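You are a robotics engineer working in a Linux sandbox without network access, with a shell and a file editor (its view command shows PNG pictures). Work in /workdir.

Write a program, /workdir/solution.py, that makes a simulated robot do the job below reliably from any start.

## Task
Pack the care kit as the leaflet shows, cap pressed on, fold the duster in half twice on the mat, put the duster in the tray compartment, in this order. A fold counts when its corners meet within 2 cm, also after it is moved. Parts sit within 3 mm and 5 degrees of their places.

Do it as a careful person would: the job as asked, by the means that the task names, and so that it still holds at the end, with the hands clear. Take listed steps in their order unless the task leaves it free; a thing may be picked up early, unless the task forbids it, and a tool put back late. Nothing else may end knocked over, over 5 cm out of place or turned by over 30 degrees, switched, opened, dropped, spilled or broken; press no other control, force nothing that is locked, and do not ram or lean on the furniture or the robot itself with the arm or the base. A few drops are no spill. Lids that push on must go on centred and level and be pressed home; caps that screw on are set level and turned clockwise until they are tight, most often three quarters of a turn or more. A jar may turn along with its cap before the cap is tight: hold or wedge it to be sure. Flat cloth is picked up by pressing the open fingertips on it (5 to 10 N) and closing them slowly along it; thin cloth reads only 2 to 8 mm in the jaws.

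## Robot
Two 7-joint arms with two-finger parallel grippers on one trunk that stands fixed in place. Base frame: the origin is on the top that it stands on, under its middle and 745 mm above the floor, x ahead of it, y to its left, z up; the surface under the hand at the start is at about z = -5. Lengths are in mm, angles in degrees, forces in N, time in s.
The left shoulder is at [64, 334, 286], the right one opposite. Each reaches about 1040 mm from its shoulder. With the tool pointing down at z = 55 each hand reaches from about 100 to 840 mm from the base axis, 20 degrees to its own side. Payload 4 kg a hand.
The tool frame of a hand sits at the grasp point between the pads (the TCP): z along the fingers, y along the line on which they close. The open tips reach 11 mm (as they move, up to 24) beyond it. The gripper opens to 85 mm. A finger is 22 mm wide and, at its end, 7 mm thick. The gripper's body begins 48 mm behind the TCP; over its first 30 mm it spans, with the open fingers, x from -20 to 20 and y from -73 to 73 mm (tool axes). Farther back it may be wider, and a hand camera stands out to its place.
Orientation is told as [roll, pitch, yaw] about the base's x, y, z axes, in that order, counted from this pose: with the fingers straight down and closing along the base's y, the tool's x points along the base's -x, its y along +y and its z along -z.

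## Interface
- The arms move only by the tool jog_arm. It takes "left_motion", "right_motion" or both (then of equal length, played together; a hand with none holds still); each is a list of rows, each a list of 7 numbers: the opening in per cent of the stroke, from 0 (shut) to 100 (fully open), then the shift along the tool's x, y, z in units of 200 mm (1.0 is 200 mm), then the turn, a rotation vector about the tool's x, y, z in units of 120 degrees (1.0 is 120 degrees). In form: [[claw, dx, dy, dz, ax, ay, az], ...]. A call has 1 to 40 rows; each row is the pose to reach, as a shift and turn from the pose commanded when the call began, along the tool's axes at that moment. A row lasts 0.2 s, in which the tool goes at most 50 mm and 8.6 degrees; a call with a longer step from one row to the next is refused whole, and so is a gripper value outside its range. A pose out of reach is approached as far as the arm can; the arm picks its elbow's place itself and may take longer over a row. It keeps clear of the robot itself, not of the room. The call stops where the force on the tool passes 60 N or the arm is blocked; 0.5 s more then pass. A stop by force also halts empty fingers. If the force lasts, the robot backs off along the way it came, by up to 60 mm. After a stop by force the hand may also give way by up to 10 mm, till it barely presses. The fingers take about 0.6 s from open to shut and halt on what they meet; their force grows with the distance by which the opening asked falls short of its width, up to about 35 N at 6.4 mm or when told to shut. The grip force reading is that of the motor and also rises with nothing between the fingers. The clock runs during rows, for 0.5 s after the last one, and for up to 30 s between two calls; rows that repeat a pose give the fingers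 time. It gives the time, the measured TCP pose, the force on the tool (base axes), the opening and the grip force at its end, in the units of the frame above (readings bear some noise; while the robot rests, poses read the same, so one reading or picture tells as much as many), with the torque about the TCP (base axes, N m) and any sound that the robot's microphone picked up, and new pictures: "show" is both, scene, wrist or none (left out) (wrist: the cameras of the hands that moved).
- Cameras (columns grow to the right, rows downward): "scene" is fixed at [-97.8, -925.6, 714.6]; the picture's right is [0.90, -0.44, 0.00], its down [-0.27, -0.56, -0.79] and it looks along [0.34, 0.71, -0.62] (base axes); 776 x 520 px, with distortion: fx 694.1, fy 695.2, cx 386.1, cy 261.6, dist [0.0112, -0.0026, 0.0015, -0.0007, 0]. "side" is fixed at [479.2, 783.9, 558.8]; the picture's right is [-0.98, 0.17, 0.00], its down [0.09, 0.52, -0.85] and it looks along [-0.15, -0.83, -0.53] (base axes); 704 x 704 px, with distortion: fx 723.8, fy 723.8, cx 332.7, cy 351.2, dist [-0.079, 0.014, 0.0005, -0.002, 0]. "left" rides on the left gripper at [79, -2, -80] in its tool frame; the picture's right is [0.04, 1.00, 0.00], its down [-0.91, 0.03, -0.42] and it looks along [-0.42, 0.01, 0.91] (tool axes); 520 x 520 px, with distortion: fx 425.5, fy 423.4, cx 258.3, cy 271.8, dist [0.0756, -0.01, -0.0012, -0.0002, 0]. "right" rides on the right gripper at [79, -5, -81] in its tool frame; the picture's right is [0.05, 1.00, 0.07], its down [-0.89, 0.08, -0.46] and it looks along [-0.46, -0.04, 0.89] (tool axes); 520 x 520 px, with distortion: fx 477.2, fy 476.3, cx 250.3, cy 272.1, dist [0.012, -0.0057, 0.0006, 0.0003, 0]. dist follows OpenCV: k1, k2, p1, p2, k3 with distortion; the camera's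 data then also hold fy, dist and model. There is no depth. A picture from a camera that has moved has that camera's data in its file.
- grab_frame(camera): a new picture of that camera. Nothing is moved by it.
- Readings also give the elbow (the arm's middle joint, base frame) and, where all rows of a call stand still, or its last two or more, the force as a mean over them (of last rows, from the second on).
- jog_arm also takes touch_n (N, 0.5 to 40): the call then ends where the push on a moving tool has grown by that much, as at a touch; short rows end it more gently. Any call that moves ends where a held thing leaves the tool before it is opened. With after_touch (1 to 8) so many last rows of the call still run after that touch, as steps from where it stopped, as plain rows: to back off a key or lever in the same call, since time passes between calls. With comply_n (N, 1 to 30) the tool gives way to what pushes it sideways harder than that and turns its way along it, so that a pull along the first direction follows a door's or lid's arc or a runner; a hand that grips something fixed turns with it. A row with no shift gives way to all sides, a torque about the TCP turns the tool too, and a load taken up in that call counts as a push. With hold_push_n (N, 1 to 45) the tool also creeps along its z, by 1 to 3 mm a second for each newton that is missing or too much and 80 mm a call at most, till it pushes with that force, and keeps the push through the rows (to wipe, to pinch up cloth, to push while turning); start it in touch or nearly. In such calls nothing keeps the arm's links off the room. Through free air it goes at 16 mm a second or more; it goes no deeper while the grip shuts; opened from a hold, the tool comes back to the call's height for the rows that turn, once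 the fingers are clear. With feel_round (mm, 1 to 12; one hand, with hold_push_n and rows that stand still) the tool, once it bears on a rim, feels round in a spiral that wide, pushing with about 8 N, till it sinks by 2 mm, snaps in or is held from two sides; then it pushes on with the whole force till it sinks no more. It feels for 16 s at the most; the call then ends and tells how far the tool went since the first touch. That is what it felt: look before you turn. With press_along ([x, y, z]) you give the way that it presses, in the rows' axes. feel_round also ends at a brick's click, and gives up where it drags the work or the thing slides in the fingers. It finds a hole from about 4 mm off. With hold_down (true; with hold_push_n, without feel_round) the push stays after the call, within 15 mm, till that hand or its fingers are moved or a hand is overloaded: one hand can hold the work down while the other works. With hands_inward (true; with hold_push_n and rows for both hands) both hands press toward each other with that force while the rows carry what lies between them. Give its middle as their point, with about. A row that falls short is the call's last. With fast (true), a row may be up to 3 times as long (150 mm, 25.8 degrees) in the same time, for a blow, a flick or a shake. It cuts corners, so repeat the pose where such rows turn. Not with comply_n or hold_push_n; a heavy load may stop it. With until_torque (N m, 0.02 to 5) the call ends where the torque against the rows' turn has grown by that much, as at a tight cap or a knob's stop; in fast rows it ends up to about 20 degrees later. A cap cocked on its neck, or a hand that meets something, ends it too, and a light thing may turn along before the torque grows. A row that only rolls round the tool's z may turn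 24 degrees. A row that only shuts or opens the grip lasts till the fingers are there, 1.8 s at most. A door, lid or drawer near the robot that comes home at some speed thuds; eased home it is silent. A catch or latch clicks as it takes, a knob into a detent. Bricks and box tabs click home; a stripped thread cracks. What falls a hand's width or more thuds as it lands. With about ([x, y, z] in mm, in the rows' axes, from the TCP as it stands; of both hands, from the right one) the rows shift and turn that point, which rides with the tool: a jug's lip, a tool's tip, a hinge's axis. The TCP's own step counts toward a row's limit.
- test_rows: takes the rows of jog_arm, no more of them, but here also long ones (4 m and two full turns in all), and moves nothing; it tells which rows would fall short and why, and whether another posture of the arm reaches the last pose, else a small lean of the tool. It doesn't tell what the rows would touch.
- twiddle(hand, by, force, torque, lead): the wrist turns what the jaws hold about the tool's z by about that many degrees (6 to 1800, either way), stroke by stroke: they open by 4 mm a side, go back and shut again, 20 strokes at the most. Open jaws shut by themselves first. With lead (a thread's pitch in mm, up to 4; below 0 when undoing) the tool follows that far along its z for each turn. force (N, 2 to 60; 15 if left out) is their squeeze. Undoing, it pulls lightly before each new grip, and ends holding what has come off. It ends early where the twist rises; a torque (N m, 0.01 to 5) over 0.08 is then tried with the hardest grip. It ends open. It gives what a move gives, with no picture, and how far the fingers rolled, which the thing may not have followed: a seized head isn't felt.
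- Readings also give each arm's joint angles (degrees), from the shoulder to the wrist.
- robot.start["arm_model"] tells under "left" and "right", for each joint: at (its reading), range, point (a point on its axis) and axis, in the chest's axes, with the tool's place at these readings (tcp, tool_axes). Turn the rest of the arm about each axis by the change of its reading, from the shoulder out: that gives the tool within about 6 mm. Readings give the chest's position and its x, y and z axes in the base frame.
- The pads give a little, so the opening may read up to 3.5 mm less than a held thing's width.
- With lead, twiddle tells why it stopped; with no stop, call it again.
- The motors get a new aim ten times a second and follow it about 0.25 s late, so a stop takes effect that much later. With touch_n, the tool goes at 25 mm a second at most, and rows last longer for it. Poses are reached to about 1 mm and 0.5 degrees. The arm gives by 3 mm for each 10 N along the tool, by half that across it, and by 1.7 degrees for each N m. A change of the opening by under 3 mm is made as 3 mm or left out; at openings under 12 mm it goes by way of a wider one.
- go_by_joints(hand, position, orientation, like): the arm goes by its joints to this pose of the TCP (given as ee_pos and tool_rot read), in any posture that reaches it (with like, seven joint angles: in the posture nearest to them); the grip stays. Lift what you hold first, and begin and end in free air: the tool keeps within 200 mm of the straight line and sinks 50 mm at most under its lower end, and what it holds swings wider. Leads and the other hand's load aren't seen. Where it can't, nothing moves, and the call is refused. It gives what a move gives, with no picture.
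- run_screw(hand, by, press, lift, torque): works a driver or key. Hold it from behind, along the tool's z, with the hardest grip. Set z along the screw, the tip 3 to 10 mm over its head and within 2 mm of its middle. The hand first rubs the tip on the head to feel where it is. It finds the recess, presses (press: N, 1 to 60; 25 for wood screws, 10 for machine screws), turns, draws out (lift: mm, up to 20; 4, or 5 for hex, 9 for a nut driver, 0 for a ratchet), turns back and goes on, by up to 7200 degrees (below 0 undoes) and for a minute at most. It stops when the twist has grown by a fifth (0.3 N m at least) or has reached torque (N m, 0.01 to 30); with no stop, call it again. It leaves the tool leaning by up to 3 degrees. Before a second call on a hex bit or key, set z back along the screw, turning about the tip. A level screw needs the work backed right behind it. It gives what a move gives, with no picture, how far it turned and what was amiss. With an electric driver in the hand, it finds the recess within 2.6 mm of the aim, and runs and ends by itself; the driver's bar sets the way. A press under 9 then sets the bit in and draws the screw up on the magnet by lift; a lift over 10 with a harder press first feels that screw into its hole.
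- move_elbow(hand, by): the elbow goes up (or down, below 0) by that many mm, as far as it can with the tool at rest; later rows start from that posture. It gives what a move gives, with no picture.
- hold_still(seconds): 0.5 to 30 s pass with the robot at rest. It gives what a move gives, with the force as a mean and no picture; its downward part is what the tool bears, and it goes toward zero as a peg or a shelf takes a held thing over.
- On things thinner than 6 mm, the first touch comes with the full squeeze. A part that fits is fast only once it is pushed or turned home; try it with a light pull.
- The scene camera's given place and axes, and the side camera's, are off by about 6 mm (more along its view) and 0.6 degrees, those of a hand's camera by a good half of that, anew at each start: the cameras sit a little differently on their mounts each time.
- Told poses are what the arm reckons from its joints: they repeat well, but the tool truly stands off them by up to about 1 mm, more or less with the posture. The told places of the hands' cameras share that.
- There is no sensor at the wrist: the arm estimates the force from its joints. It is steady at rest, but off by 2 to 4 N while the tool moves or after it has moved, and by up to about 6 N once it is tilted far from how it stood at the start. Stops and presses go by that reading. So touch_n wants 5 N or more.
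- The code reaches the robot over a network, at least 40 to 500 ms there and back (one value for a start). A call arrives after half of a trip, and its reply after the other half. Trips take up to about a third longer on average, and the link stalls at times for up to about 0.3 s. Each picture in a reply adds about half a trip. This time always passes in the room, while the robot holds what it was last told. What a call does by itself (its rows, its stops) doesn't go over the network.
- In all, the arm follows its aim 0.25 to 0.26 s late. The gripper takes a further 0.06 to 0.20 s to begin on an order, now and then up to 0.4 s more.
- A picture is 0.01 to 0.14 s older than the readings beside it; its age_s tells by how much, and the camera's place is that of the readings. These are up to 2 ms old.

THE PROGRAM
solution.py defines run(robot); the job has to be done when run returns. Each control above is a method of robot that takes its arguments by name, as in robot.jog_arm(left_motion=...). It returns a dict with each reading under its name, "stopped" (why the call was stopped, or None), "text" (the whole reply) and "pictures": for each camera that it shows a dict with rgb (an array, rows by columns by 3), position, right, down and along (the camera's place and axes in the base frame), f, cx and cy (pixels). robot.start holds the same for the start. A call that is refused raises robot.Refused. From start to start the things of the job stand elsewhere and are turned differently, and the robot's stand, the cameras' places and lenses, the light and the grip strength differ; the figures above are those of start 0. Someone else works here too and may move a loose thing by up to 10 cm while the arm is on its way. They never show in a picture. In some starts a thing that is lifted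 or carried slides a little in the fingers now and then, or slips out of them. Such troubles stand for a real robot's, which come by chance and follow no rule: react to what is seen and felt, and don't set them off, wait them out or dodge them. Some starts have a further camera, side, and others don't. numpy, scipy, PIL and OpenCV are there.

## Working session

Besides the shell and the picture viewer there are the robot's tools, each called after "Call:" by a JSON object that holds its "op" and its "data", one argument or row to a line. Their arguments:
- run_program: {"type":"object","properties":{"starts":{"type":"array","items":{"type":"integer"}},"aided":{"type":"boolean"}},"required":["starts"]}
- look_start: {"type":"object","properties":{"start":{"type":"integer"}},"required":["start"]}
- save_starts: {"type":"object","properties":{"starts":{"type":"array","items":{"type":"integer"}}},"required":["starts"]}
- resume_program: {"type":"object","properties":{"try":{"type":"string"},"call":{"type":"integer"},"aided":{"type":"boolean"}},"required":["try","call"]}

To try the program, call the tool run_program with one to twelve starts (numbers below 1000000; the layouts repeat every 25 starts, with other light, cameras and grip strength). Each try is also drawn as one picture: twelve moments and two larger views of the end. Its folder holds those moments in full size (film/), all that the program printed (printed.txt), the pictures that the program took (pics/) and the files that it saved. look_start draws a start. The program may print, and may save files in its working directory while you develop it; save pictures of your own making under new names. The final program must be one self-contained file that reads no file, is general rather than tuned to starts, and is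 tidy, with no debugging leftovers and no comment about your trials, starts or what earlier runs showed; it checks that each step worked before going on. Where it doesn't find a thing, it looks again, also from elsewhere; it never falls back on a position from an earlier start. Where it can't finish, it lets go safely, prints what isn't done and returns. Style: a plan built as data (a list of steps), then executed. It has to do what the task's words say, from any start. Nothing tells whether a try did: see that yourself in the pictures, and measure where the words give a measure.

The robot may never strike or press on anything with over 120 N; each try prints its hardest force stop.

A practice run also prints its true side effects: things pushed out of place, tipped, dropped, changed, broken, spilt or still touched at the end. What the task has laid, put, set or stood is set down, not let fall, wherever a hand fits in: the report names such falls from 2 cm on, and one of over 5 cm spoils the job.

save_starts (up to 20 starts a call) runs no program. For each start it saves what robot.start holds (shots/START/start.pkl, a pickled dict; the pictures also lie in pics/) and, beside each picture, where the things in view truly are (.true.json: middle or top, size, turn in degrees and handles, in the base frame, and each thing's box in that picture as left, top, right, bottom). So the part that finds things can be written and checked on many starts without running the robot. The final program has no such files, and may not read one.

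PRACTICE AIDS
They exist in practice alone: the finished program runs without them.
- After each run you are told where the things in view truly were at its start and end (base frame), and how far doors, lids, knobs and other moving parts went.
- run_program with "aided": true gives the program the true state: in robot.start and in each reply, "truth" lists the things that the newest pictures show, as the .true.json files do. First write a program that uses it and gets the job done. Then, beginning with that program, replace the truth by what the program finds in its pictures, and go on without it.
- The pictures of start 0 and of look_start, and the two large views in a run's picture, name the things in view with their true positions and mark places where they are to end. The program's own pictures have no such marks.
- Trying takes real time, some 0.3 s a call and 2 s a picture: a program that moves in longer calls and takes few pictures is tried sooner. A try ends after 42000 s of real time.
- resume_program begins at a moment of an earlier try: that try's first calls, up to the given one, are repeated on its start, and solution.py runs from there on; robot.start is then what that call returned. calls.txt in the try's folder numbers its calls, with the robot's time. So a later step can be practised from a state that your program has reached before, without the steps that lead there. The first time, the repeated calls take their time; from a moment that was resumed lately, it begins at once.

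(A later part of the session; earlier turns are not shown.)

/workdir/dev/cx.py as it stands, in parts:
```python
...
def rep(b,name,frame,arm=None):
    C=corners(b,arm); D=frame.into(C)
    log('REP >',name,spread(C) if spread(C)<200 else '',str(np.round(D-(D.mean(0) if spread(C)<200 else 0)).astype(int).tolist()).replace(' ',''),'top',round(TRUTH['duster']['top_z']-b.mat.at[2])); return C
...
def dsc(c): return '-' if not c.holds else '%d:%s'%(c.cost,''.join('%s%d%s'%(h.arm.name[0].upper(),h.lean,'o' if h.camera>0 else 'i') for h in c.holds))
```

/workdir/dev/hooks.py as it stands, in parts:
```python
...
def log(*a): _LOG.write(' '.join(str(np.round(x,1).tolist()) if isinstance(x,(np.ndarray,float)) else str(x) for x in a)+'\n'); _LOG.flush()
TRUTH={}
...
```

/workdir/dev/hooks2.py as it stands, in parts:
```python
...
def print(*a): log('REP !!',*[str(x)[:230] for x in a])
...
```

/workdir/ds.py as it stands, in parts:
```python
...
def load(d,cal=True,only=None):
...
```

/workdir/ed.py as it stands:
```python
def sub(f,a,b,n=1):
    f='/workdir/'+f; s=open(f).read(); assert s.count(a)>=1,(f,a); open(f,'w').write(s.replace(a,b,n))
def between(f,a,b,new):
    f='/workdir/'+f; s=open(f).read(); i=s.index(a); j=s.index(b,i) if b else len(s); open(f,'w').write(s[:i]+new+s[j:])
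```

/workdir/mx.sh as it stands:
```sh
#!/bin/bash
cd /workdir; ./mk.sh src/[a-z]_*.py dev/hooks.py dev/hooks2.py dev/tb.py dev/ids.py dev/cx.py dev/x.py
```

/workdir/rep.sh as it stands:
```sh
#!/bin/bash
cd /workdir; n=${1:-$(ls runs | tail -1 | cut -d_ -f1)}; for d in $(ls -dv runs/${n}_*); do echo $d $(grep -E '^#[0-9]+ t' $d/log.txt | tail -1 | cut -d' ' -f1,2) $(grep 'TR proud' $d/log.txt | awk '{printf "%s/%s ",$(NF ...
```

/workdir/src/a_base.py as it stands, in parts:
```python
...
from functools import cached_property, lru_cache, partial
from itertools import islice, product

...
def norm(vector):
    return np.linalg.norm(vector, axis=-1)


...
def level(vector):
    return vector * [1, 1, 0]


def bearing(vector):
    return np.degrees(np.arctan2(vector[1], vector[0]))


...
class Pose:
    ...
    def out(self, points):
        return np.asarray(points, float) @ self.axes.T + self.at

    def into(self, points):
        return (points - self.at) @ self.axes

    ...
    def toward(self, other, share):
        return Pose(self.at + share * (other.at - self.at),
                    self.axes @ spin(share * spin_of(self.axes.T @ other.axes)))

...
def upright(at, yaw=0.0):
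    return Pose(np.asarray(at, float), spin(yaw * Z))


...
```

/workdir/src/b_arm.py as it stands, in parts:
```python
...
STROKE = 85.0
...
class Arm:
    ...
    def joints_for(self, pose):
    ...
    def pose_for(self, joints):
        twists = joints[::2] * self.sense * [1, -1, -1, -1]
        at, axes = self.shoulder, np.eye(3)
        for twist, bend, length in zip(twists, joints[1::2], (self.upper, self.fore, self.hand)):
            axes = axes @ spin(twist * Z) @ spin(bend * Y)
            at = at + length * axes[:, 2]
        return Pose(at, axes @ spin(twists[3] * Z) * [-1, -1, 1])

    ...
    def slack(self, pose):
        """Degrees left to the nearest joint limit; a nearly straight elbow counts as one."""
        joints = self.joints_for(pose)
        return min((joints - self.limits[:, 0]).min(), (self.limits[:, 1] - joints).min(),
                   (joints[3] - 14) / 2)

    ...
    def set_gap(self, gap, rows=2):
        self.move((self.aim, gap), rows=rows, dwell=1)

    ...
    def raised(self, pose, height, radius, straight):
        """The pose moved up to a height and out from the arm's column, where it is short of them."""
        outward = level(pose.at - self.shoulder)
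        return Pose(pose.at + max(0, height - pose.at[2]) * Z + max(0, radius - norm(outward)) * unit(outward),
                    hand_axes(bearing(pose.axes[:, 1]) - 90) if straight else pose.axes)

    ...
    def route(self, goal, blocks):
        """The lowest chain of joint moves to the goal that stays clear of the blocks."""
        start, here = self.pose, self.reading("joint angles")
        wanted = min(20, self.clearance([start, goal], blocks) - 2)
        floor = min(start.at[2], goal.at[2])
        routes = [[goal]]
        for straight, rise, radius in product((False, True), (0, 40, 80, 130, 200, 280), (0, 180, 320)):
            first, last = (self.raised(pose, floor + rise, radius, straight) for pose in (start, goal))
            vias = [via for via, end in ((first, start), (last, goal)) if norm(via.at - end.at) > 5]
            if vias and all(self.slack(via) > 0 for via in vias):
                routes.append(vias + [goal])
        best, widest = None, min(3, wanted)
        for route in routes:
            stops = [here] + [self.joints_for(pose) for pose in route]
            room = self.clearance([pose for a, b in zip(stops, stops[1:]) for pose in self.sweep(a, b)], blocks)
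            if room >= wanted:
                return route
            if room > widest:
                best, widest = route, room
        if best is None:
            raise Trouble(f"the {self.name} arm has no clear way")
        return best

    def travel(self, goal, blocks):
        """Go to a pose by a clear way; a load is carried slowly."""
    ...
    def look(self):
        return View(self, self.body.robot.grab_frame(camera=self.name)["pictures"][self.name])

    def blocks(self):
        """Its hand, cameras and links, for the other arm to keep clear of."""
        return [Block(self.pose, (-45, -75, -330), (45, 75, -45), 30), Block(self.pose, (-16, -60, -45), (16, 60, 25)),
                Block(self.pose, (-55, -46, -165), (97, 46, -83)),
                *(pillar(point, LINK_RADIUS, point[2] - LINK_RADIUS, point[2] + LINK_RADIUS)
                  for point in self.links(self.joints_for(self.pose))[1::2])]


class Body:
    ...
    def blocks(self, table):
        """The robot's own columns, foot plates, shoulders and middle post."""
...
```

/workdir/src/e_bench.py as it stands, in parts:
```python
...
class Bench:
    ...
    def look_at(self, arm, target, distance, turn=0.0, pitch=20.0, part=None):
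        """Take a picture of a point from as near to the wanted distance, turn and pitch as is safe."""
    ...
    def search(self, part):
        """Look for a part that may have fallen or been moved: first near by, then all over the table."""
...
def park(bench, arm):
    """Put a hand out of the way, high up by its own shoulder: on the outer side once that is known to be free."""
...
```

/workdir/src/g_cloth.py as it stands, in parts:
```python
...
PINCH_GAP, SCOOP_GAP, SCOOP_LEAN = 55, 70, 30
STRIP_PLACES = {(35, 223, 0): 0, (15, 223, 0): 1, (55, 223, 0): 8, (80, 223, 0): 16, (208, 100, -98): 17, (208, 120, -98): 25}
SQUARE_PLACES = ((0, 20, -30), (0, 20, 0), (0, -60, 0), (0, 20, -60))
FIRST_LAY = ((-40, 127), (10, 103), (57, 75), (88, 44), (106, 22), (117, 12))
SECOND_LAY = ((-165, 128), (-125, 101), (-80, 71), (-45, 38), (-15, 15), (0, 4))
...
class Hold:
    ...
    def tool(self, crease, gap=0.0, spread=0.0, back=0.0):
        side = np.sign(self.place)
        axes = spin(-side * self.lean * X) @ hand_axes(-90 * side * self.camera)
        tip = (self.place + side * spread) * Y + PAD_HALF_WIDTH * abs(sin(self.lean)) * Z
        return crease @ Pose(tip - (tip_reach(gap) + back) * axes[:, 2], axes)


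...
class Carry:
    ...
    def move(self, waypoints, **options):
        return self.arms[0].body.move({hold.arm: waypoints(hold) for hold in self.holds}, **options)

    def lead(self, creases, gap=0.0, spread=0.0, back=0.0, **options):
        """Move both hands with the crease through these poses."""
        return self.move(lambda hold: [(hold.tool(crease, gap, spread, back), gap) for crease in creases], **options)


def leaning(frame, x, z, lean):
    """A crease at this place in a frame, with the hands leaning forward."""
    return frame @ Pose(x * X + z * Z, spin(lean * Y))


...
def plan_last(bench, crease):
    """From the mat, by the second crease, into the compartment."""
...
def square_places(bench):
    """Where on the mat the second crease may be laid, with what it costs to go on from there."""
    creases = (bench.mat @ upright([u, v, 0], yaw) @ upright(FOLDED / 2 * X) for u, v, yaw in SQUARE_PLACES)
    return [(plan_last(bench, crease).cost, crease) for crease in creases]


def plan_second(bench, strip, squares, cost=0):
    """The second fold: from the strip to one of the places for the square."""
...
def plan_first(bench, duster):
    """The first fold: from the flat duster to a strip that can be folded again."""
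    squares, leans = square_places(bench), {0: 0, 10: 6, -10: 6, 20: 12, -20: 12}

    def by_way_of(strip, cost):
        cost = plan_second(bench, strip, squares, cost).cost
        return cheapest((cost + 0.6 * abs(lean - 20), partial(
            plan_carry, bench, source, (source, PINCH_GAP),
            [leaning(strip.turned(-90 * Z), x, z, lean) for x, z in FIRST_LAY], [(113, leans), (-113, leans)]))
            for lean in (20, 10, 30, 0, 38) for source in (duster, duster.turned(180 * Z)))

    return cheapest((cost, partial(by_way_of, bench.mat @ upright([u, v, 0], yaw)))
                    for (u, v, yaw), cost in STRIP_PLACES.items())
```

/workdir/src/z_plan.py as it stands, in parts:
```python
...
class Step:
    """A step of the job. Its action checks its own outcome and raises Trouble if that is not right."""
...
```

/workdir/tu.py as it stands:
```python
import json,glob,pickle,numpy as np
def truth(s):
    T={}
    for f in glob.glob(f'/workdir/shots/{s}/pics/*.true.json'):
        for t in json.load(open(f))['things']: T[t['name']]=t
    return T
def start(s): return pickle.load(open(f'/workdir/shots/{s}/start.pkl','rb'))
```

```bash
cd /workdir && python3 - <<'E'
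from ed import *
f='src/g_cloth.py'
sub(f,"(208, 100, -98): 17, (208, 120, -98): 25}","(208, 92, -98): 17, (208, 106, -98): 18}")
sub(f,"(0, -60, 0), (0, 20, -60))","(0, -60, 0), (0, -60, -45))")
sub(f,"FIRST_LAY = ((-40, 127),","FIRST_LAY = ((-25, 120),")
sub(f,"{0: 0, 10: 6, -10: 6, 20: 12, -20: 12}","{0: 0, 10: 6, -10: 6, 20: 12, -20: 12, -30: 25}")
E
cat > src/h_fold.py <<'E'
# ---------------------------------------------------------------------------------------------
# The duster: folding and stowing
# ---------------------------------------------------------------------------------------------

def cloth_views(bench, target, distance):
    """Pictures of the cloth from two sides, with the left arm out of the way."""
    park(bench, bench.left)
    bench.right.set_gap(STROKE)
    return [view for turn in (-35, 35) for view in bench.look_at(bench.right, target, distance, turn, 10)]


def reach(bench, carry, crease, gap):
    """Bring both open hands above a crease, the right one first."""
    for hold in sorted(carry.holds, key=lambda hold: hold.arm is bench.left):
        hold.arm.set_gap(gap)
        hold.arm.travel(hold.tool(crease, gap, back=90), bench.blocks(hold.arm))
    carry.lead([crease], gap, back=60, step=30, dwell=1)


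def ease(carry, rise):
    """Take the pressing hands up until they are free."""
    carry.move(lambda hold: [hold.arm.aim + rise * Z], rows=3, dwell=1)
    for arm in carry.arms:
        arm.aim = arm.pose


def pinch(carry):
    """Press the open fingertips on the cloth and close them slowly along it, which draws up a pleat."""
    carry.lead([carry.source], PINCH_GAP, back=20, step=30)
    carry.lead([carry.source], PINCH_GAP, back=4, step=8, dwell=1)
    carry.move(lambda hold: [hold.arm.aim], dwell=7, hold_push_n=8)
    for rows in (10, 2, 2):
        if carry.move(lambda hold: [(hold.arm.aim, 0)], rows=rows, dwell=1, hold_push_n=8):
            break
    ease(carry, 7)


def scoop_stop(crease, ahead, rise, gap):
    """Where the leaning hands are when their forward fingers skim the mat so far ahead of a crease."""
    return leaning(crease, ahead, 3.8 + rise, SCOOP_LEAN) @ upright(-gap / 2 * X), gap


def scoop(carry):
    """Slide the forward fingers under the crease and close the others down on it."""
    def go(stops, **options):
        carry.move(lambda hold: [(hold.tool(*scoop_stop(carry.source, *stop)), stop[-1]) for stop in stops], **options)

    go([(38, 40, SCOOP_GAP), (38, 6, SCOOP_GAP)], step=20)
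    go([(36, 0, SCOOP_GAP), (6, 0, SCOOP_GAP)], step=6)
    go([(6, 4 * share, SCOOP_GAP * (1 - share)) for share in np.linspace(0.1, 1, 10)], dwell=3)


def lay(carry, spread):
    above = carry.source + 150 * Z
    carry.lead([above], 0, spread, step=12)
    carry.lead([above.toward(carry.path[0], share) for share in np.linspace(0, 1, 19)[1:]], 0, spread, step=25, dwell=3)
    carry.lead(carry.path[1:], 0, spread, step=12)


E
cat > dev/x.py <<'E'
def exp(b,attempt):
    L,R=b.left,b.right; mz=b.mat.at[2]*Z; DRY_='DRY' in globals(); W=lambda p:np.round(b.mat.into(p.at)[:2]).astype(int).tolist()
    cloth_views(b,b.mat.at,470)
    C=np.array(TRUTH['duster']['own_corners']); du=upright(level(C.mean(0))+mz,bearing(C[3]-C[0]+C[2]-C[1]))
    c=plan_first(b,du); d=[dsc(c)]; reach(b,c,c.source,55); R.look(); pinch(c); g=[L.gap,R.gap]; R.look()
    p=c.path[-1]; strip=upright(level(p.at)+mz,bearing(p.axes[:,1]))@upright(117*Y)
    lay(c,3); c.lead([p+10*Z+-3*strip.axes[:,1]],45,3,rows=4); c.lead([p+10*Z],45,3,100,step=25)
    cloth_views(b,strip.out(-70*Y),400); C=rep(b,'fold1',strip)
    if not DRY_: strip=upright(level(C.mean(0))+mz,bearing(C[3]-C[2]+C[0]-C[1])+(0 if (C[3]-C[2])@strip.axes[:,0]>0 else 180))
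    c=plan_second(b,strip,square_places(b)); d+=[dsc(c)]; src=c.source; reach(b,c,src,55); R.look()
    pinch(c); g+=[L.gap,R.gap]; L.look(); R.look()
    c.lead([src+40*Z],spread=2,step=12); L.look()
    c.lead([src+150*Z],spread=2,step=12); rep(b,'hang',strip,L)
    lay(c,2); p=c.path[-1]; c.lead([p+3*Z],26,2,rows=4); c.lead([p+60*Z],75,2,step=15,dwell=3); crease=p+-4*Z
    cloth_views(b,crease.out(-68*X),300); rep(b,'laid',crease)
    c=plan_last(b,crease); d+=[dsc(c)]; reach(b,c,*scoop_stop(crease,38,0,70)); R.look(); scoop(c); g+=[L.gap,R.gap]
    c.lead([leaning(crease,-20,70,0)],step=12); lay(c,0); p=c.path[-1]; rep(b,'down',b.tray)
    c.lead([p+3*Z],16,rows=4); q=p+3*Z+16*b.tray.axes[:,0]; c.lead([q+12*Z],16,rows=4); c.lead([q+90*Z],16,step=15)
    cloth_views(b,b.tray.out(70*X),300); C=rep(b,'end',b.tray); log('REP >',*d,*g,np.round(b.tray.into(C.mean(0))))
PLAN=[Step('t',cloth_bench),Step('x',exp,(),1)]
E
./mx.sh; python3 dry.py '(0,12)'
```

```text
0 slack 6.2 [] 
12 slack 11.8 ['REP !! x: the left arm has no clear way', 'REP !! Not done: x'] 
```

```bash
cd /workdir && tail -7 /tmp/dry/log.txt | cut -c1-200
```

```text
#12 PIC right exp/cloth_views
#13 t0.0 jog r  [261.3, 51.3, 358.1] [0.0, 10.0, -85.1] F [0.0, 0.0, 0.0] gap 55.0 0.1 q [58, 10, 0, 87, -6, 75, 38] ['']
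#14 t0.0 go_ r  [372.7, -115.7, 111.1] [0.0, -10.0, 143.7] F [0.0, 0.0, 0.0] gap 55.0 0.1 q [27, 28, 0, 112, -13, 45, -54] ['']
#15 t0.0 jog l  [111.2, 471.0, 450.9] [0.0, 0.0, -110.0] F [0.0, 0.0, 0.0] gap 55.0 0.1 q [-70, -21, 0, 96, 0, 105, 0] ['']
REP !! x: the left arm has no clear way
REP !! Not done: x
REP END
```

```bash
cd /workdir && python3 - <<'E'
from ed import *
sub('src/b_arm.py','''        best, widest = None, min(3, wanted)
''','''        there = self.joints_for(goal)
        routes += [[self.pose_for(np.r_[a[0], b[1:]]), goal] for a, b in ((here, there), (there, here))]
        best, widest = None, min(3, wanted)
''')
E
./mx.sh; python3 dry.py '(12,21,18,14)'
```

```text
12 slack 3.9 ['REP !! x: the left arm has no clear way', 'REP !! Not done: x'] 
21 slack 3.6 ['REP !! x: the left arm has no clear way', 'REP !! Not done: x'] 
18 slack -4.5 [] 
14 slack -7.0 [] 
```

```bash
cd /workdir && python3 dry.py '(12,)' >/dev/null; grep -c . /tmp/dry/log.txt; tail -8 /tmp/dry/log.txt | sed 's/F \[0.0, 0.0, 0.0\]//' | cut -c1-150; python3 dry.py '(14,)' >/dev/null; python3 - <<'E'
import re
lim=[175,126,175,145,175,117,175]
for l in open('/tmp/dry/log.txt'):
    m=re.search(r'q (\[.*?\])',l)
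    if m:
        q=eval(m.group(1))
        if any(abs(a)>b for a,b in zip(q,lim)) or q[3]<14: print(l[:160].strip())
E
```

```text
94
#61 t0.0 jog r  [362.5, -105.7, 31.0] [-0.0, 12.0, -88.0]  gap 3 0.1 q [28, 35, 0, 126, -38, 18, 101] ['']
#62 t0.0 jog l  [358.1, 19.8, 34.3] [-0.0, -20.0, -88.0]  gap 26.0 0.1 q [35, 37, 0, 123, -66, 17, -63] ['']
#62 t0.0 jog r  [362.5, -105.7, 33.7] [-0.0, 12.0, -88.0]  gap 26.0 0.1 q [28, 35, 0, 126, -38, 18, 100] ['']
#63 t0.0 jog l  [358.2, 16.5, 82.2] [-0.0, -20.0, -88.0]  gap 75.0 0.1 q [35, 30, 0, 122, -46, 22, -85] ['']
#63 t0.0 jog r  [362.4, -103.7, 81.3] [-0.0, 12.0, -88.0]  gap 75.0 0.1 q [28, 27, 0, 124, -26, 26, 87] ['']
REP !! x: the left arm has no clear way
REP !! Not done: x
REP END
#87 t0.0 jog l  [453.1, -343.3, 132.5] [-8.5, -19.8, -93.1] F [0.0, 0.0, 0.0] gap 16.0 0.0 q [52, 79, 0, 0, -19, 91, -140] ['']
```

```bash
cd /workdir && python3 - <<'E'
from ed import *
sub('src/b_arm.py','''        there = self.joints_for(goal)
        routes += [[self.pose_for(np.r_[a[0], b[1:]]), goal] for a, b in ((here, there), (there, here))]
''','''        for rise in (0, 80, 160):
            first, last = (self.raised(pose, floor + rise, 0, False) for pose in (start, goal))
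            for a, b in permutations(map(self.joints_for, (first, last))):
                routes.append([first, self.pose_for(np.r_[a[0], b[1:]]), last, goal])
''')
sub('src/b_arm.py','''            vias = [via for via, end in ((first, start), (last, goal)) if norm(via.at - end.at) > 5]
            if vias and all(self.slack(via) > 0 for via in vias):
                routes.append(vias + [goal])
''','''            routes.append([first, last])
''')
sub('src/b_arm.py','''last, goal])
''','''last])
''')
sub('src/b_arm.py',"routes = [[goal]]","routes = []")
sub('src/b_arm.py','''        for route in routes:
            stops''','''        for vias in routes:
            route = [via for via in vias if min(norm(via.at - start.at), norm(via.at - goal.at)) > 5] + [goal]
            if any(self.slack(via) < 0 for via in route[:-1]):
                continue
            stops''')
sub('src/a_base.py','islice, product','islice, permutations, product')
sub('dev/x.py',"dwell=3); crease=p+-4*Z","dwell=3); c.lead([p+60*Z],75,2,60); crease=p+-4*Z")
sub('dev/x.py',"q+90*Z","q+45*Z")
E
./mx.sh; python3 dry.py '(12,21,18,14)'
```

```text
12 slack 3.9 [] 
21 slack 3.6 [] 
18 slack -4.5 [] 
14 slack -0.1 [] 
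```

Call:
{"op": "run_program", "data": {
  "starts": [0,3,6,12,18,23],
  "aided": true
}}

```text
start 0: the program ran to its end; ended at 233 s after 97 calls; force stops 0; side effects: none; picture: runs/040_start0/film.png
truly, at the start (base frame, mm): small wax tin middle [188.0, -312.0, 9.0], turned 12.0 degrees; cork block middle [263.0, -353.0, 12.0], turned -151.0 degrees; oil bottle middle [489.0, -401.0, 37.0], turned 14.0 degrees; wax brush middle [296.0, -426.0, 44.0], turned -85.0 degrees; beech wax stick middle [396.0, -418.0, 29.0], turned -85.0 degrees; walnut wax stick middle [446.0, -413.0, 29.0], turned -85.0 degrees; white wax stick middle [346.0, -422.0, 29.0], turned -85.0 degrees; bottle cap middle [341.0, -558.0, 4.0], turned 50.0 degrees; duster middle [384.0, 146.0, 0.0], its own corners [[222.0, 251.0, -1.0], [274.0, -15.0, -1.0], [547.0, 39.0, -1.0], [495.0, 305.0, -1.0]], 99% lying open; mat top [373.0, 133.0, -2.0], turned -85.0 degrees; tray compartment top [469.0, -162.0, 1.0], turned -82.0 degrees; wooden tray middle [400.0, -171.0, 10.0], turned -82.0 degrees; leaflet middle [680.0, -34.0, 128.0], turned -85.0 degrees
truly, at the end (base frame, mm): small wax tin middle [188.0, -312.0, 9.0], turned 12.0 degrees; cork block middle [263.0, -353.0, 12.0], turned -151.0 degrees; oil bottle middle [489.0, -401.0, 37.0], turned 14.0 degrees; wax brush middle [296.0, -426.0, 44.0], turned -85.0 degrees; beech wax stick middle [396.0, -418.0, 29.0], turned -85.0 degrees; walnut wax stick middle [446.0, -413.0, 29.0], turned -85.0 degrees; white wax stick middle [346.0, -422.0, 29.0], turned -85.0 degrees; bottle cap middle [341.0, -558.0, 4.0], turned 50.0 degrees; duster middle [475.0, -164.0, 7.0], its own corners [[401.0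, -115.0, 2.0], [392.0, -126.0, 5.0], [392.0, -130.0, 4.0], [392.0, -122.0, 3.0]], 25% lying open; mat top [373.0, 133.0, -2.0], turned -85.0 degrees; tray compartment top [469.0, -162.0, 1.0], turned -82.0 degrees; wooden tray middle [400.0, -171.0, 10.0], turned -82.0 degrees; leaflet middle [680.0, -34.0, 128.0], turned -85.0 degrees

start 3: the program ran to its end; ended at 260 s after 97 calls; force stops 0; side effects: none; picture: runs/040_start3/film.png
truly, at the start (base frame, mm): small wax tin middle [231.0, -447.0, 11.0], turned 121.0 degrees; cork block middle [536.0, -396.0, 14.0], turned 16.0 degrees; oil bottle middle [305.0, -275.0, 39.0], turned -171.0 degrees; wax brush middle [423.0, -360.0, 46.0], turned -83.0 degrees; beech wax stick middle [274.0, -377.0, 31.0], turned -83.0 degrees; walnut wax stick middle [373.0, -366.0, 31.0], turned -83.0 degrees; white wax stick middle [323.0, -371.0, 31.0], turned -83.0 degrees; bottle cap middle [156.0, -240.0, 6.0], turned 165.0 degrees; duster middle [333.0, 204.0, 1.0], its own corners [[160.0, 289.0, 1.0], [243.0, 32.0, 1.0], [507.0, 117.0, 1.0], [424.0, 375.0, 1.0]], 99% lying open; mat top [334.0, 184.0, 0.0], turned -83.0 degrees; tray compartment top [448.0, -114.0, 3.0], turned -80.0 degrees; leaflet middle [649.0, 14.0, 130.0], turned -83.0 degrees; wooden tray middle [379.0, -126.0, 12.0], turned -80.0 degrees
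truly, at the end (base frame, mm): small wax tin middle [231.0, -447.0, 11.0], turned 121.0 degrees; cork block middle [536.0, -396.0, 14.0], turned 16.0 degrees; oil bottle middle [305.0, -275.0, 39.0], turned -171.0 degrees; wax brush middle [423.0, -360.0, 46.0], turned -83.0 degrees; beech wax stick middle [274.0, -377.0, 31.0], turned -83.0 degrees; walnut wax stick middle [373.0, -366.0, 31.0], turned -83.0 degrees; white wax stick middle [323.0, -371.0, 31.0], turned -83.0 degrees; bottle cap middle [156.0, -240.0, 6.0], turned 165.0 degrees; duster middle [438.0, -93.0, 12.0], its own corners [[419.0, -26.0, 20.0], [373.0, -34.0, 6.0], [368.0, -35.0, 4.0], [381.0, -46.0, 6.0]], 26% lying open; mat top [334.0, 184.0, 0.0], turned -83.0 degrees; tray compartment top [448.0, -114.0, 3.0], turned -80.0 degrees; wooden tray middle [379.0, -126.0, 12.0], turned -80.0 degrees; leaflet middle [649.0, 14.0, 130.0], turned -83.0 degrees

start 6: the program ran to its end; ended at 237 s after 98 calls; force stops 0; side effects: none; picture: runs/040_start6/film.png
truly, at the start (base frame, mm): small wax tin middle [123.0, -623.0, 7.0], turned -41.0 degrees; cork block middle [447.0, -633.0, 10.0], turned -60.0 degrees; oil bottle middle [256.0, -679.0, 35.0], turned -60.0 degrees; wax brush middle [383.0, -582.0, 42.0], turned -92.0 degrees; beech wax stick middle [233.0, -578.0, 27.0], turned -92.0 degrees; walnut wax stick middle [333.0, -581.0, 27.0], turned -92.0 degrees; white wax stick middle [283.0, -579.0, 27.0], turned -92.0 degrees; bottle cap middle [562.0, -585.0, 2.0], turned 167.0 degrees; duster middle [356.0, -42.0, -2.0], its own corners [[204.0, 78.0, -3.0], [231.0, -191.0, -3.0], [507.0, -164.0, -3.0], [481.0, 106.0, -3.0]], 99% lying open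; mat top [375.0, -32.0, -4.0], turned -92.0 degrees; tray compartment top [432.0, -381.0, -1.0], turned -93.0 degrees; leaflet middle [662.0, -246.0, 126.0], turned -92.0 degrees; wooden tray middle [362.0, -378.0, 8.0], turned -93.0 degrees
truly, at the end (base frame, mm): small wax tin middle [123.0, -623.0, 7.0], turned -41.0 degrees; cork block middle [447.0, -633.0, 10.0], turned -60.0 degrees; oil bottle middle [256.0, -679.0, 35.0], turned -60.0 degrees; wax brush middle [383.0, -582.0, 42.0], turned -92.0 degrees; beech wax stick middle [233.0, -578.0, 27.0], turned -92.0 degrees; walnut wax stick middle [333.0, -581.0, 27.0], turned -92.0 degrees; white wax stick middle [283.0, -579.0, 27.0], turned -92.0 degrees; bottle cap middle [562.0, -585.0, 2.0], turned 167.0 degrees; duster middle [398.0, -293.0, 18.0], its own corners [[412.0, -294.0, 10.0], [417.0, -290.0, 12.0], [390.0, -168.0, -3.0], [368.0, -203.0, -3.0]], 26% lying open; mat top [375.0, -32.0, -4.0], turned -92.0 degrees; tray compartment top [432.0, -381.0, -1.0], turned -93.0 degrees; wooden tray middle [362.0, -378.0, 8.0], turned -93.0 degrees; leaflet middle [662.0, -246.0, 126.0], turned -92.0 degrees

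start 12: the program ran to its end; ended at 290 s after 103 calls; force stops 0; side effects: none; picture: runs/040_start12/film.png
truly, at the start (base frame, mm): small wax tin middle [677.0, -493.0, 12.0], turned -166.0 degrees; cork block middle [428.0, -532.0, 15.0], turned -44.0 degrees; oil bottle middle [730.0, -245.0, 40.0], turned -137.0 degrees; wax brush middle [602.0, -433.0, 47.0], turned -43.0 degrees; beech wax stick middle [670.0, -360.0, 32.0], turned -43.0 degrees; walnut wax stick middle [636.0, -396.0, 32.0], turned -43.0 degrees; white wax stick middle [568.0, -470.0, 32.0], turned -43.0 degrees; bottle cap middle [778.0, -207.0, 7.0], turned -150.0 degrees; duster middle [266.0, -37.0, 2.0], its own corners [[75.0, -70.0, 2.0], [293.0, -229.0, 2.0], [458.0, -6.0, 2.0], [239.0, 155.0, 2.0]], 99% lying open; mat top [248.0, -6.0, 1.0], turned -43.0 degrees; tray compartment top [532.0, -177.0, 4.0], turned -41.0 degrees; leaflet middle [598.0, 72.0, 131.0], turned -43.0 degrees; wooden tray middle [485.0, -230.0, 13.0], turned -41.0 degrees
truly, at the end (base frame, mm): small wax tin middle [677.0, -493.0, 12.0], turned -166.0 degrees; cork block middle [428.0, -532.0, 15.0], turned -44.0 degrees; oil bottle middle [730.0, -245.0, 40.0], turned -137.0 degrees; wax brush middle [602.0, -433.0, 47.0], turned -43.0 degrees; beech wax stick middle [670.0, -360.0, 32.0], turned -43.0 degrees; walnut wax stick middle [636.0, -396.0, 32.0], turned -43.0 degrees; white wax stick middle [568.0, -470.0, 32.0], turned -43.0 degrees; bottle cap middle [778.0, -207.0, 7.0], turned -150.0 degrees; duster middle [524.0, -174.0, 8.0], its own corners [[432.0, -186.0, 6.0], [431.0, -182.0, 5.0], [438.0, -173.0, 5.0], [433.0, -185.0, 7.0]], 26% lying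 open; mat top [248.0, -6.0, 1.0], turned -43.0 degrees; tray compartment top [532.0, -177.0, 4.0], turned -41.0 degrees; wooden tray middle [485.0, -230.0, 13.0], turned -41.0 degrees; leaflet middle [598.0, 72.0, 131.0], turned -43.0 degrees

start 18: the program ran to its end; ended at 236 s after 97 calls; force stops 0; side effects: none; picture: runs/040_start18/film.png
truly, at the start (base frame, mm): small wax tin middle [519.0, -257.0, 7.0], turned -101.0 degrees; cork block middle [213.0, -293.0, 10.0], turned 66.0 degrees; oil bottle middle [359.0, -273.0, 35.0], turned 131.0 degrees; wax brush middle [185.0, -344.0, 42.0], turned -88.0 degrees; beech wax stick middle [335.0, -340.0, 27.0], turned -88.0 degrees; walnut wax stick middle [235.0, -343.0, 27.0], turned -88.0 degrees; white wax stick middle [285.0, -341.0, 27.0], turned -88.0 degrees; bottle cap middle [392.0, -395.0, 2.0], turned 71.0 degrees; duster middle [309.0, 195.0, -3.0], its own corners [[151.0, 307.0, -3.0], [192.0, 40.0, -3.0], [466.0, 82.0, -3.0], [425.0, 350.0, -3.0]], 99% lying open; mat top [294.0, 209.0, -4.0], turned -88.0 degrees; tray compartment top [376.0, -118.0, -1.0], turned -95.0 degrees; leaflet middle [594.0, 13.0, 126.0], turned -88.0 degrees; wooden tray middle [306.0, -113.0, 8.0], turned -95.0 degrees
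truly, at the end (base frame, mm): small wax tin middle [519.0, -257.0, 7.0], turned -101.0 degrees; cork block middle [213.0, -293.0, 10.0], turned 66.0 degrees; oil bottle middle [359.0, -273.0, 35.0], turned 131.0 degrees; wax brush middle [185.0, -344.0, 42.0], turned -88.0 degrees; beech wax stick middle [335.0, -340.0, 27.0], turned -88.0 degrees; walnut wax stick middle [235.0, -343.0, 27.0], turned -88.0 degrees; white wax stick middle [285.0, -341.0, 27.0], turned -88.0 degrees; bottle cap middle [392.0, -395.0, 2.0], turned 71.0 degrees; duster middle [387.0, -85.0, 15.0], its own corners [[345.0, -29.0, 0.0], [324.0, -38.0, 1.0], [321.0, -22.0, 0.0], [332.0, -32.0, 0.0]], 20% lying open; mat top [294.0, 209.0, -4.0], turned -88.0 degrees; tray compartment top [376.0, -118.0, -1.0], turned -95.0 degrees; wooden tray middle [306.0, -113.0, 8.0], turned -95.0 degrees; leaflet middle [594.0, 13.0, 126.0], turned -88.0 degrees

start 23: the program ran to its end; ended at 241 s after 97 calls; force stops 0; side effects: none; picture: runs/040_start23/film.png
truly, at the start (base frame, mm): small wax tin middle [323.0, -269.0, 5.0], turned -74.0 degrees; cork block middle [478.0, -354.0, 8.0], turned -57.0 degrees; oil bottle middle [193.0, -392.0, 33.0], turned -46.0 degrees; wax brush middle [233.0, -327.0, 40.0], turned -94.0 degrees; beech wax stick middle [283.0, -330.0, 25.0], turned -94.0 degrees; walnut wax stick middle [184.0, -324.0, 25.0], turned -94.0 degrees; white wax stick middle [333.0, -334.0, 25.0], turned -94.0 degrees; bottle cap middle [95.0, -235.0, -1.0], turned -36.0 degrees; duster middle [355.0, 242.0, -5.0], its own corners [[211.0, 371.0, -6.0], [221.0, 101.0, -6.0], [499.0, 111.0, -6.0], [488.0, 382.0, -6.0]], 99% lying open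; mat top [343.0, 217.0, -6.0], turned -94.0 degrees; tray compartment top [394.0, -112.0, -3.0], turned -88.0 degrees; leaflet middle [623.0, -6.0, 123.0], turned -94.0 degrees; wooden tray middle [324.0, -115.0, 6.0], turned -88.0 degrees
truly, at the end (base frame, mm): small wax tin middle [323.0, -269.0, 5.0], turned -74.0 degrees; cork block middle [478.0, -354.0, 8.0], turned -57.0 degrees; oil bottle middle [193.0, -392.0, 33.0], turned -46.0 degrees; wax brush middle [233.0, -327.0, 40.0], turned -94.0 degrees; beech wax stick middle [283.0, -330.0, 25.0], turned -94.0 degrees; walnut wax stick middle [184.0, -324.0, 25.0], turned -94.0 degrees; white wax stick middle [333.0, -334.0, 25.0], turned -94.0 degrees; bottle cap middle [95.0, -235.0, -1.0], turned -36.0 degrees; duster middle [395.0, -81.0, 5.0], its own corners [[368.0, -21.0, 22.0], [333.0, -23.0, 21.0], [327.0, -23.0, 13.0], [347.0, -23.0, 12.0]], 25% lying open; mat top [343.0, 217.0, -6.0], turned -94.0 degrees; tray compartment top [394.0, -112.0, -3.0], turned -88.0 degrees; wooden tray middle [324.0, -115.0, 6.0], turned -88.0 degrees; leaflet middle [623.0, -6.0, 123.0], turned -94.0 degrees
```

```bash
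cd /workdir && ./rep.sh
```

```text
runs/040_start0 #95 t232.6
> fold1  [[140,2,-2],[-138,2,-1],[-141,2,-2],[137,3,-2]] top 4
> hang 13 [[7,2,2],[-6,-1,5],[-2,-3,-2],[1,2,-4]] top 171
> laid 8 [[5,0,-1],[-2,2,1],[-3,1,0],[-1,-2,-1]] top 21
> down 19 [[8,8,-2],[-3,-4,2],[-3,-7,0],[-2,4,0]] top 31
> end 18 [[8,7,-2],[-3,-2,2],[-3,-6,0],[-2,2,0]] top 40
> 8:L0oR0i 7:L20oR20o 7:L12oR12o 2.0 2.0 4.0 1.6 5.2 2.0 [1.0, 49.0, -22.0]
runs/040_start3 #95 t259.1
> fold1  [[143,-2,-2],[-136,4,-1],[-134,4,-2],[142,-18,-2]] top 24
> hang 65 [[10,38,20],[-7,-13,-6],[-9,-6,-4],[6,-19,-10]] top 174
> laid 68 [[19,26,0],[-7,5,-2],[-4,4,-2],[-8,-36,5]] top 24
> down 54 [[34,3,11],[-10,3,-2],[-18,3,-5],[-6,-10,-3]] top 35
> end 54 [[35,3,11],[-12,3,-3],[-17,3,-5],[-6,-10,-3]] top 33
> 22:L-10oR0i 13:L20oR20i 11:L12oR12o 2.0 2.0 2.6 0.0 2.3 0.0 [22.0, 88.0, -18.0]
runs/040_start6 #96 t236.7
> fold1  [[140,2,-2],[-138,4,-2],[-140,-32,-2],[137,-32,-2]] top 3
> hang  [[-17,43,54],[-5,12,39],[-120,4,-2],[121,-1,-2]] top 173
> laid  [[-95,114,5],[-104,94,18],[-159,199,-2],[3,54,1]] top 48
> down 128 [[17,-54,6],[23,-50,9],[-10,70,-7],[-30,34,-7]] top 61
> end 129 [[18,-54,6],[23,-50,8],[-10,70,-7],[-31,34,-7]] top 62
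> 14:L0oR0i 13:L20oR20o 13:L28oR12o 2.0 2.0 2.4 0.0 3.1 0.0 [27.0, 140.0, -19.0]
runs/040_start12 #101 t289.8
> fold1  [[-142,-12,-2],[137,-6,1],[147,-17,1],[-131,-9,-1]] top 18
> hang 24 [[-2,-3,-8],[-1,0,-6],[4,3,-2],[-1,1,16]] top 170
> laid 17 [[-10,-5,0],[-1,1,0],[6,3,0],[6,1,2]] top 23
> down 13 [[-4,-2,0],[-2,1,-1],[8,2,-1],[-2,-2,1]] top 31
> end 14 [[-4,-2,0],[-2,2,-1],[9,2,-1],[-3,-2,1]] top 29
> 66:R10oL-20i 15:L20oR12i 3:L12iR12o 2.0 2.0 8.1 2.3 3.2 2.0 [2.0, 71.0, -22.0]
runs/040_start18 #95 t236.1
> fold1  [[154,-30,-1],[-123,4,-2],[-130,4,-2],[146,-28,-2]] top 8
> hang 36 [[17,-6,-1],[-11,12,14],[-4,1,-7],[-3,-7,-7]] top 174
> laid 27 [[4,-10,0],[8,15,0],[-6,5,0],[-6,-10,1]] top 28
> down 35 [[17,9,-1],[-8,-15,3],[-13,4,-1],[5,2,-1]] top 43
> end 25 [[14,3,0],[-6,-8,1],[-10,7,0],[2,-2,0]] top 50
> 43:L-10oR0i 12:L20oR20i 7:L12oR12i 2.0 2.0 2.9 1.7 3.5 0.0 [17.0, 83.0, -23.0]
runs/040_start23 #95 t239.8
> fold1  [[136,2,-3],[-138,1,-2],[-142,0,-3],[132,-31,-3]] top 15
> hang 50 [[22,27,9],[-9,-12,8],[-9,-7,-11],[-4,-9,-6]] top 173
> laid 33 [[11,16,-4],[2,-16,0],[-12,-5,0],[-1,5,3]] top 42
> down 44 [[26,1,10],[-17,0,-2],[-14,0,-9],[4,-1,0]] top 32
> end 42 [[24,1,5],[-11,0,4],[-17,0,-4],[3,-1,-5]] top 33
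> 20:L0oR0i 11:L20oR20o 7:L12oR12o 2.0 2.0 2.7 0.0 3.1 0.0 [23.0, 91.0, -4.0]
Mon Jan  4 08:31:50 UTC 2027
```

```bash
cd /workdir && cat > pv.py <<'E'
# pv.py run starts idx(from the first picture whose tag starts with key) size cols [crop]
import sys,pickle,cv2,numpy as np
run,starts,idx,size,cols=sys.argv[1],eval(sys.argv[2]),eval(sys.argv[3]),int(sys.argv[4]),int(sys.argv[5]); crop=eval(sys.argv[6]) if len(sys.argv)>6 else None; key=sys.argv[7] if len(sys.argv)>7 else 'exp'
ims=[]
for s in starts:
    D=[d for d in pickle.load(open(f'runs/{run}_start{s}/data.pkl','rb')) if key in d['tag']]
    for i in idx:
        im=cv2.imdecode(D[i]['pic']['rgb'],1)[...,::-1] if i<len(D) else np.zeros((520,520,3),np.uint8)
        if crop: im=im[crop[1]:crop[3],crop[0]:crop[2]]
        im=cv2.resize(np.ascontiguousarray(im),(size,size*im.shape[0]//im.shape[1]),interpolation=cv2.INTER_AREA); cv2.putText(im,f'{s}:{i}',(3,14),0,.5,(255,255,255),1); ims.append(im)
ims+=[0*ims[0]]*(-len(ims)%cols)
cv2.imwrite('v/m.png',np.vstack([np.hstack(ims[i:i+cols]) for i in range(0,len(ims),cols)]))
E
python3 pv.py 040 '(3,6,12,18,23,0)' '(2,3,4)' 270 6
```

```text
(no output)
```

View /workdir/v/m.png

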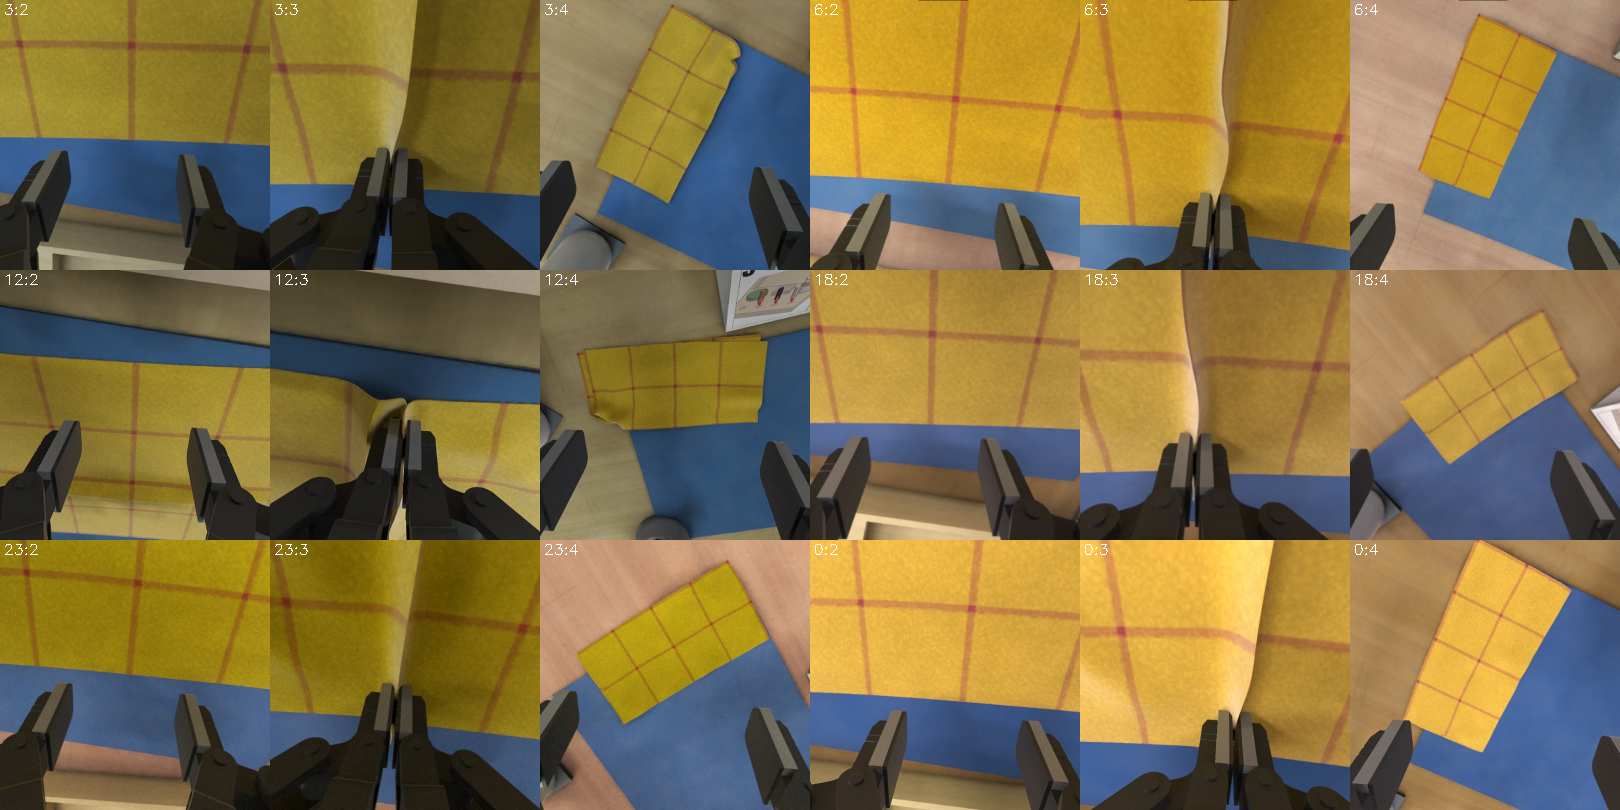

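```bash
cd /workdir && python3 pv.py 040 '(0,23,12,18)' '(8,9,12,15,18)' 260 5
```

```text
(no output)
```

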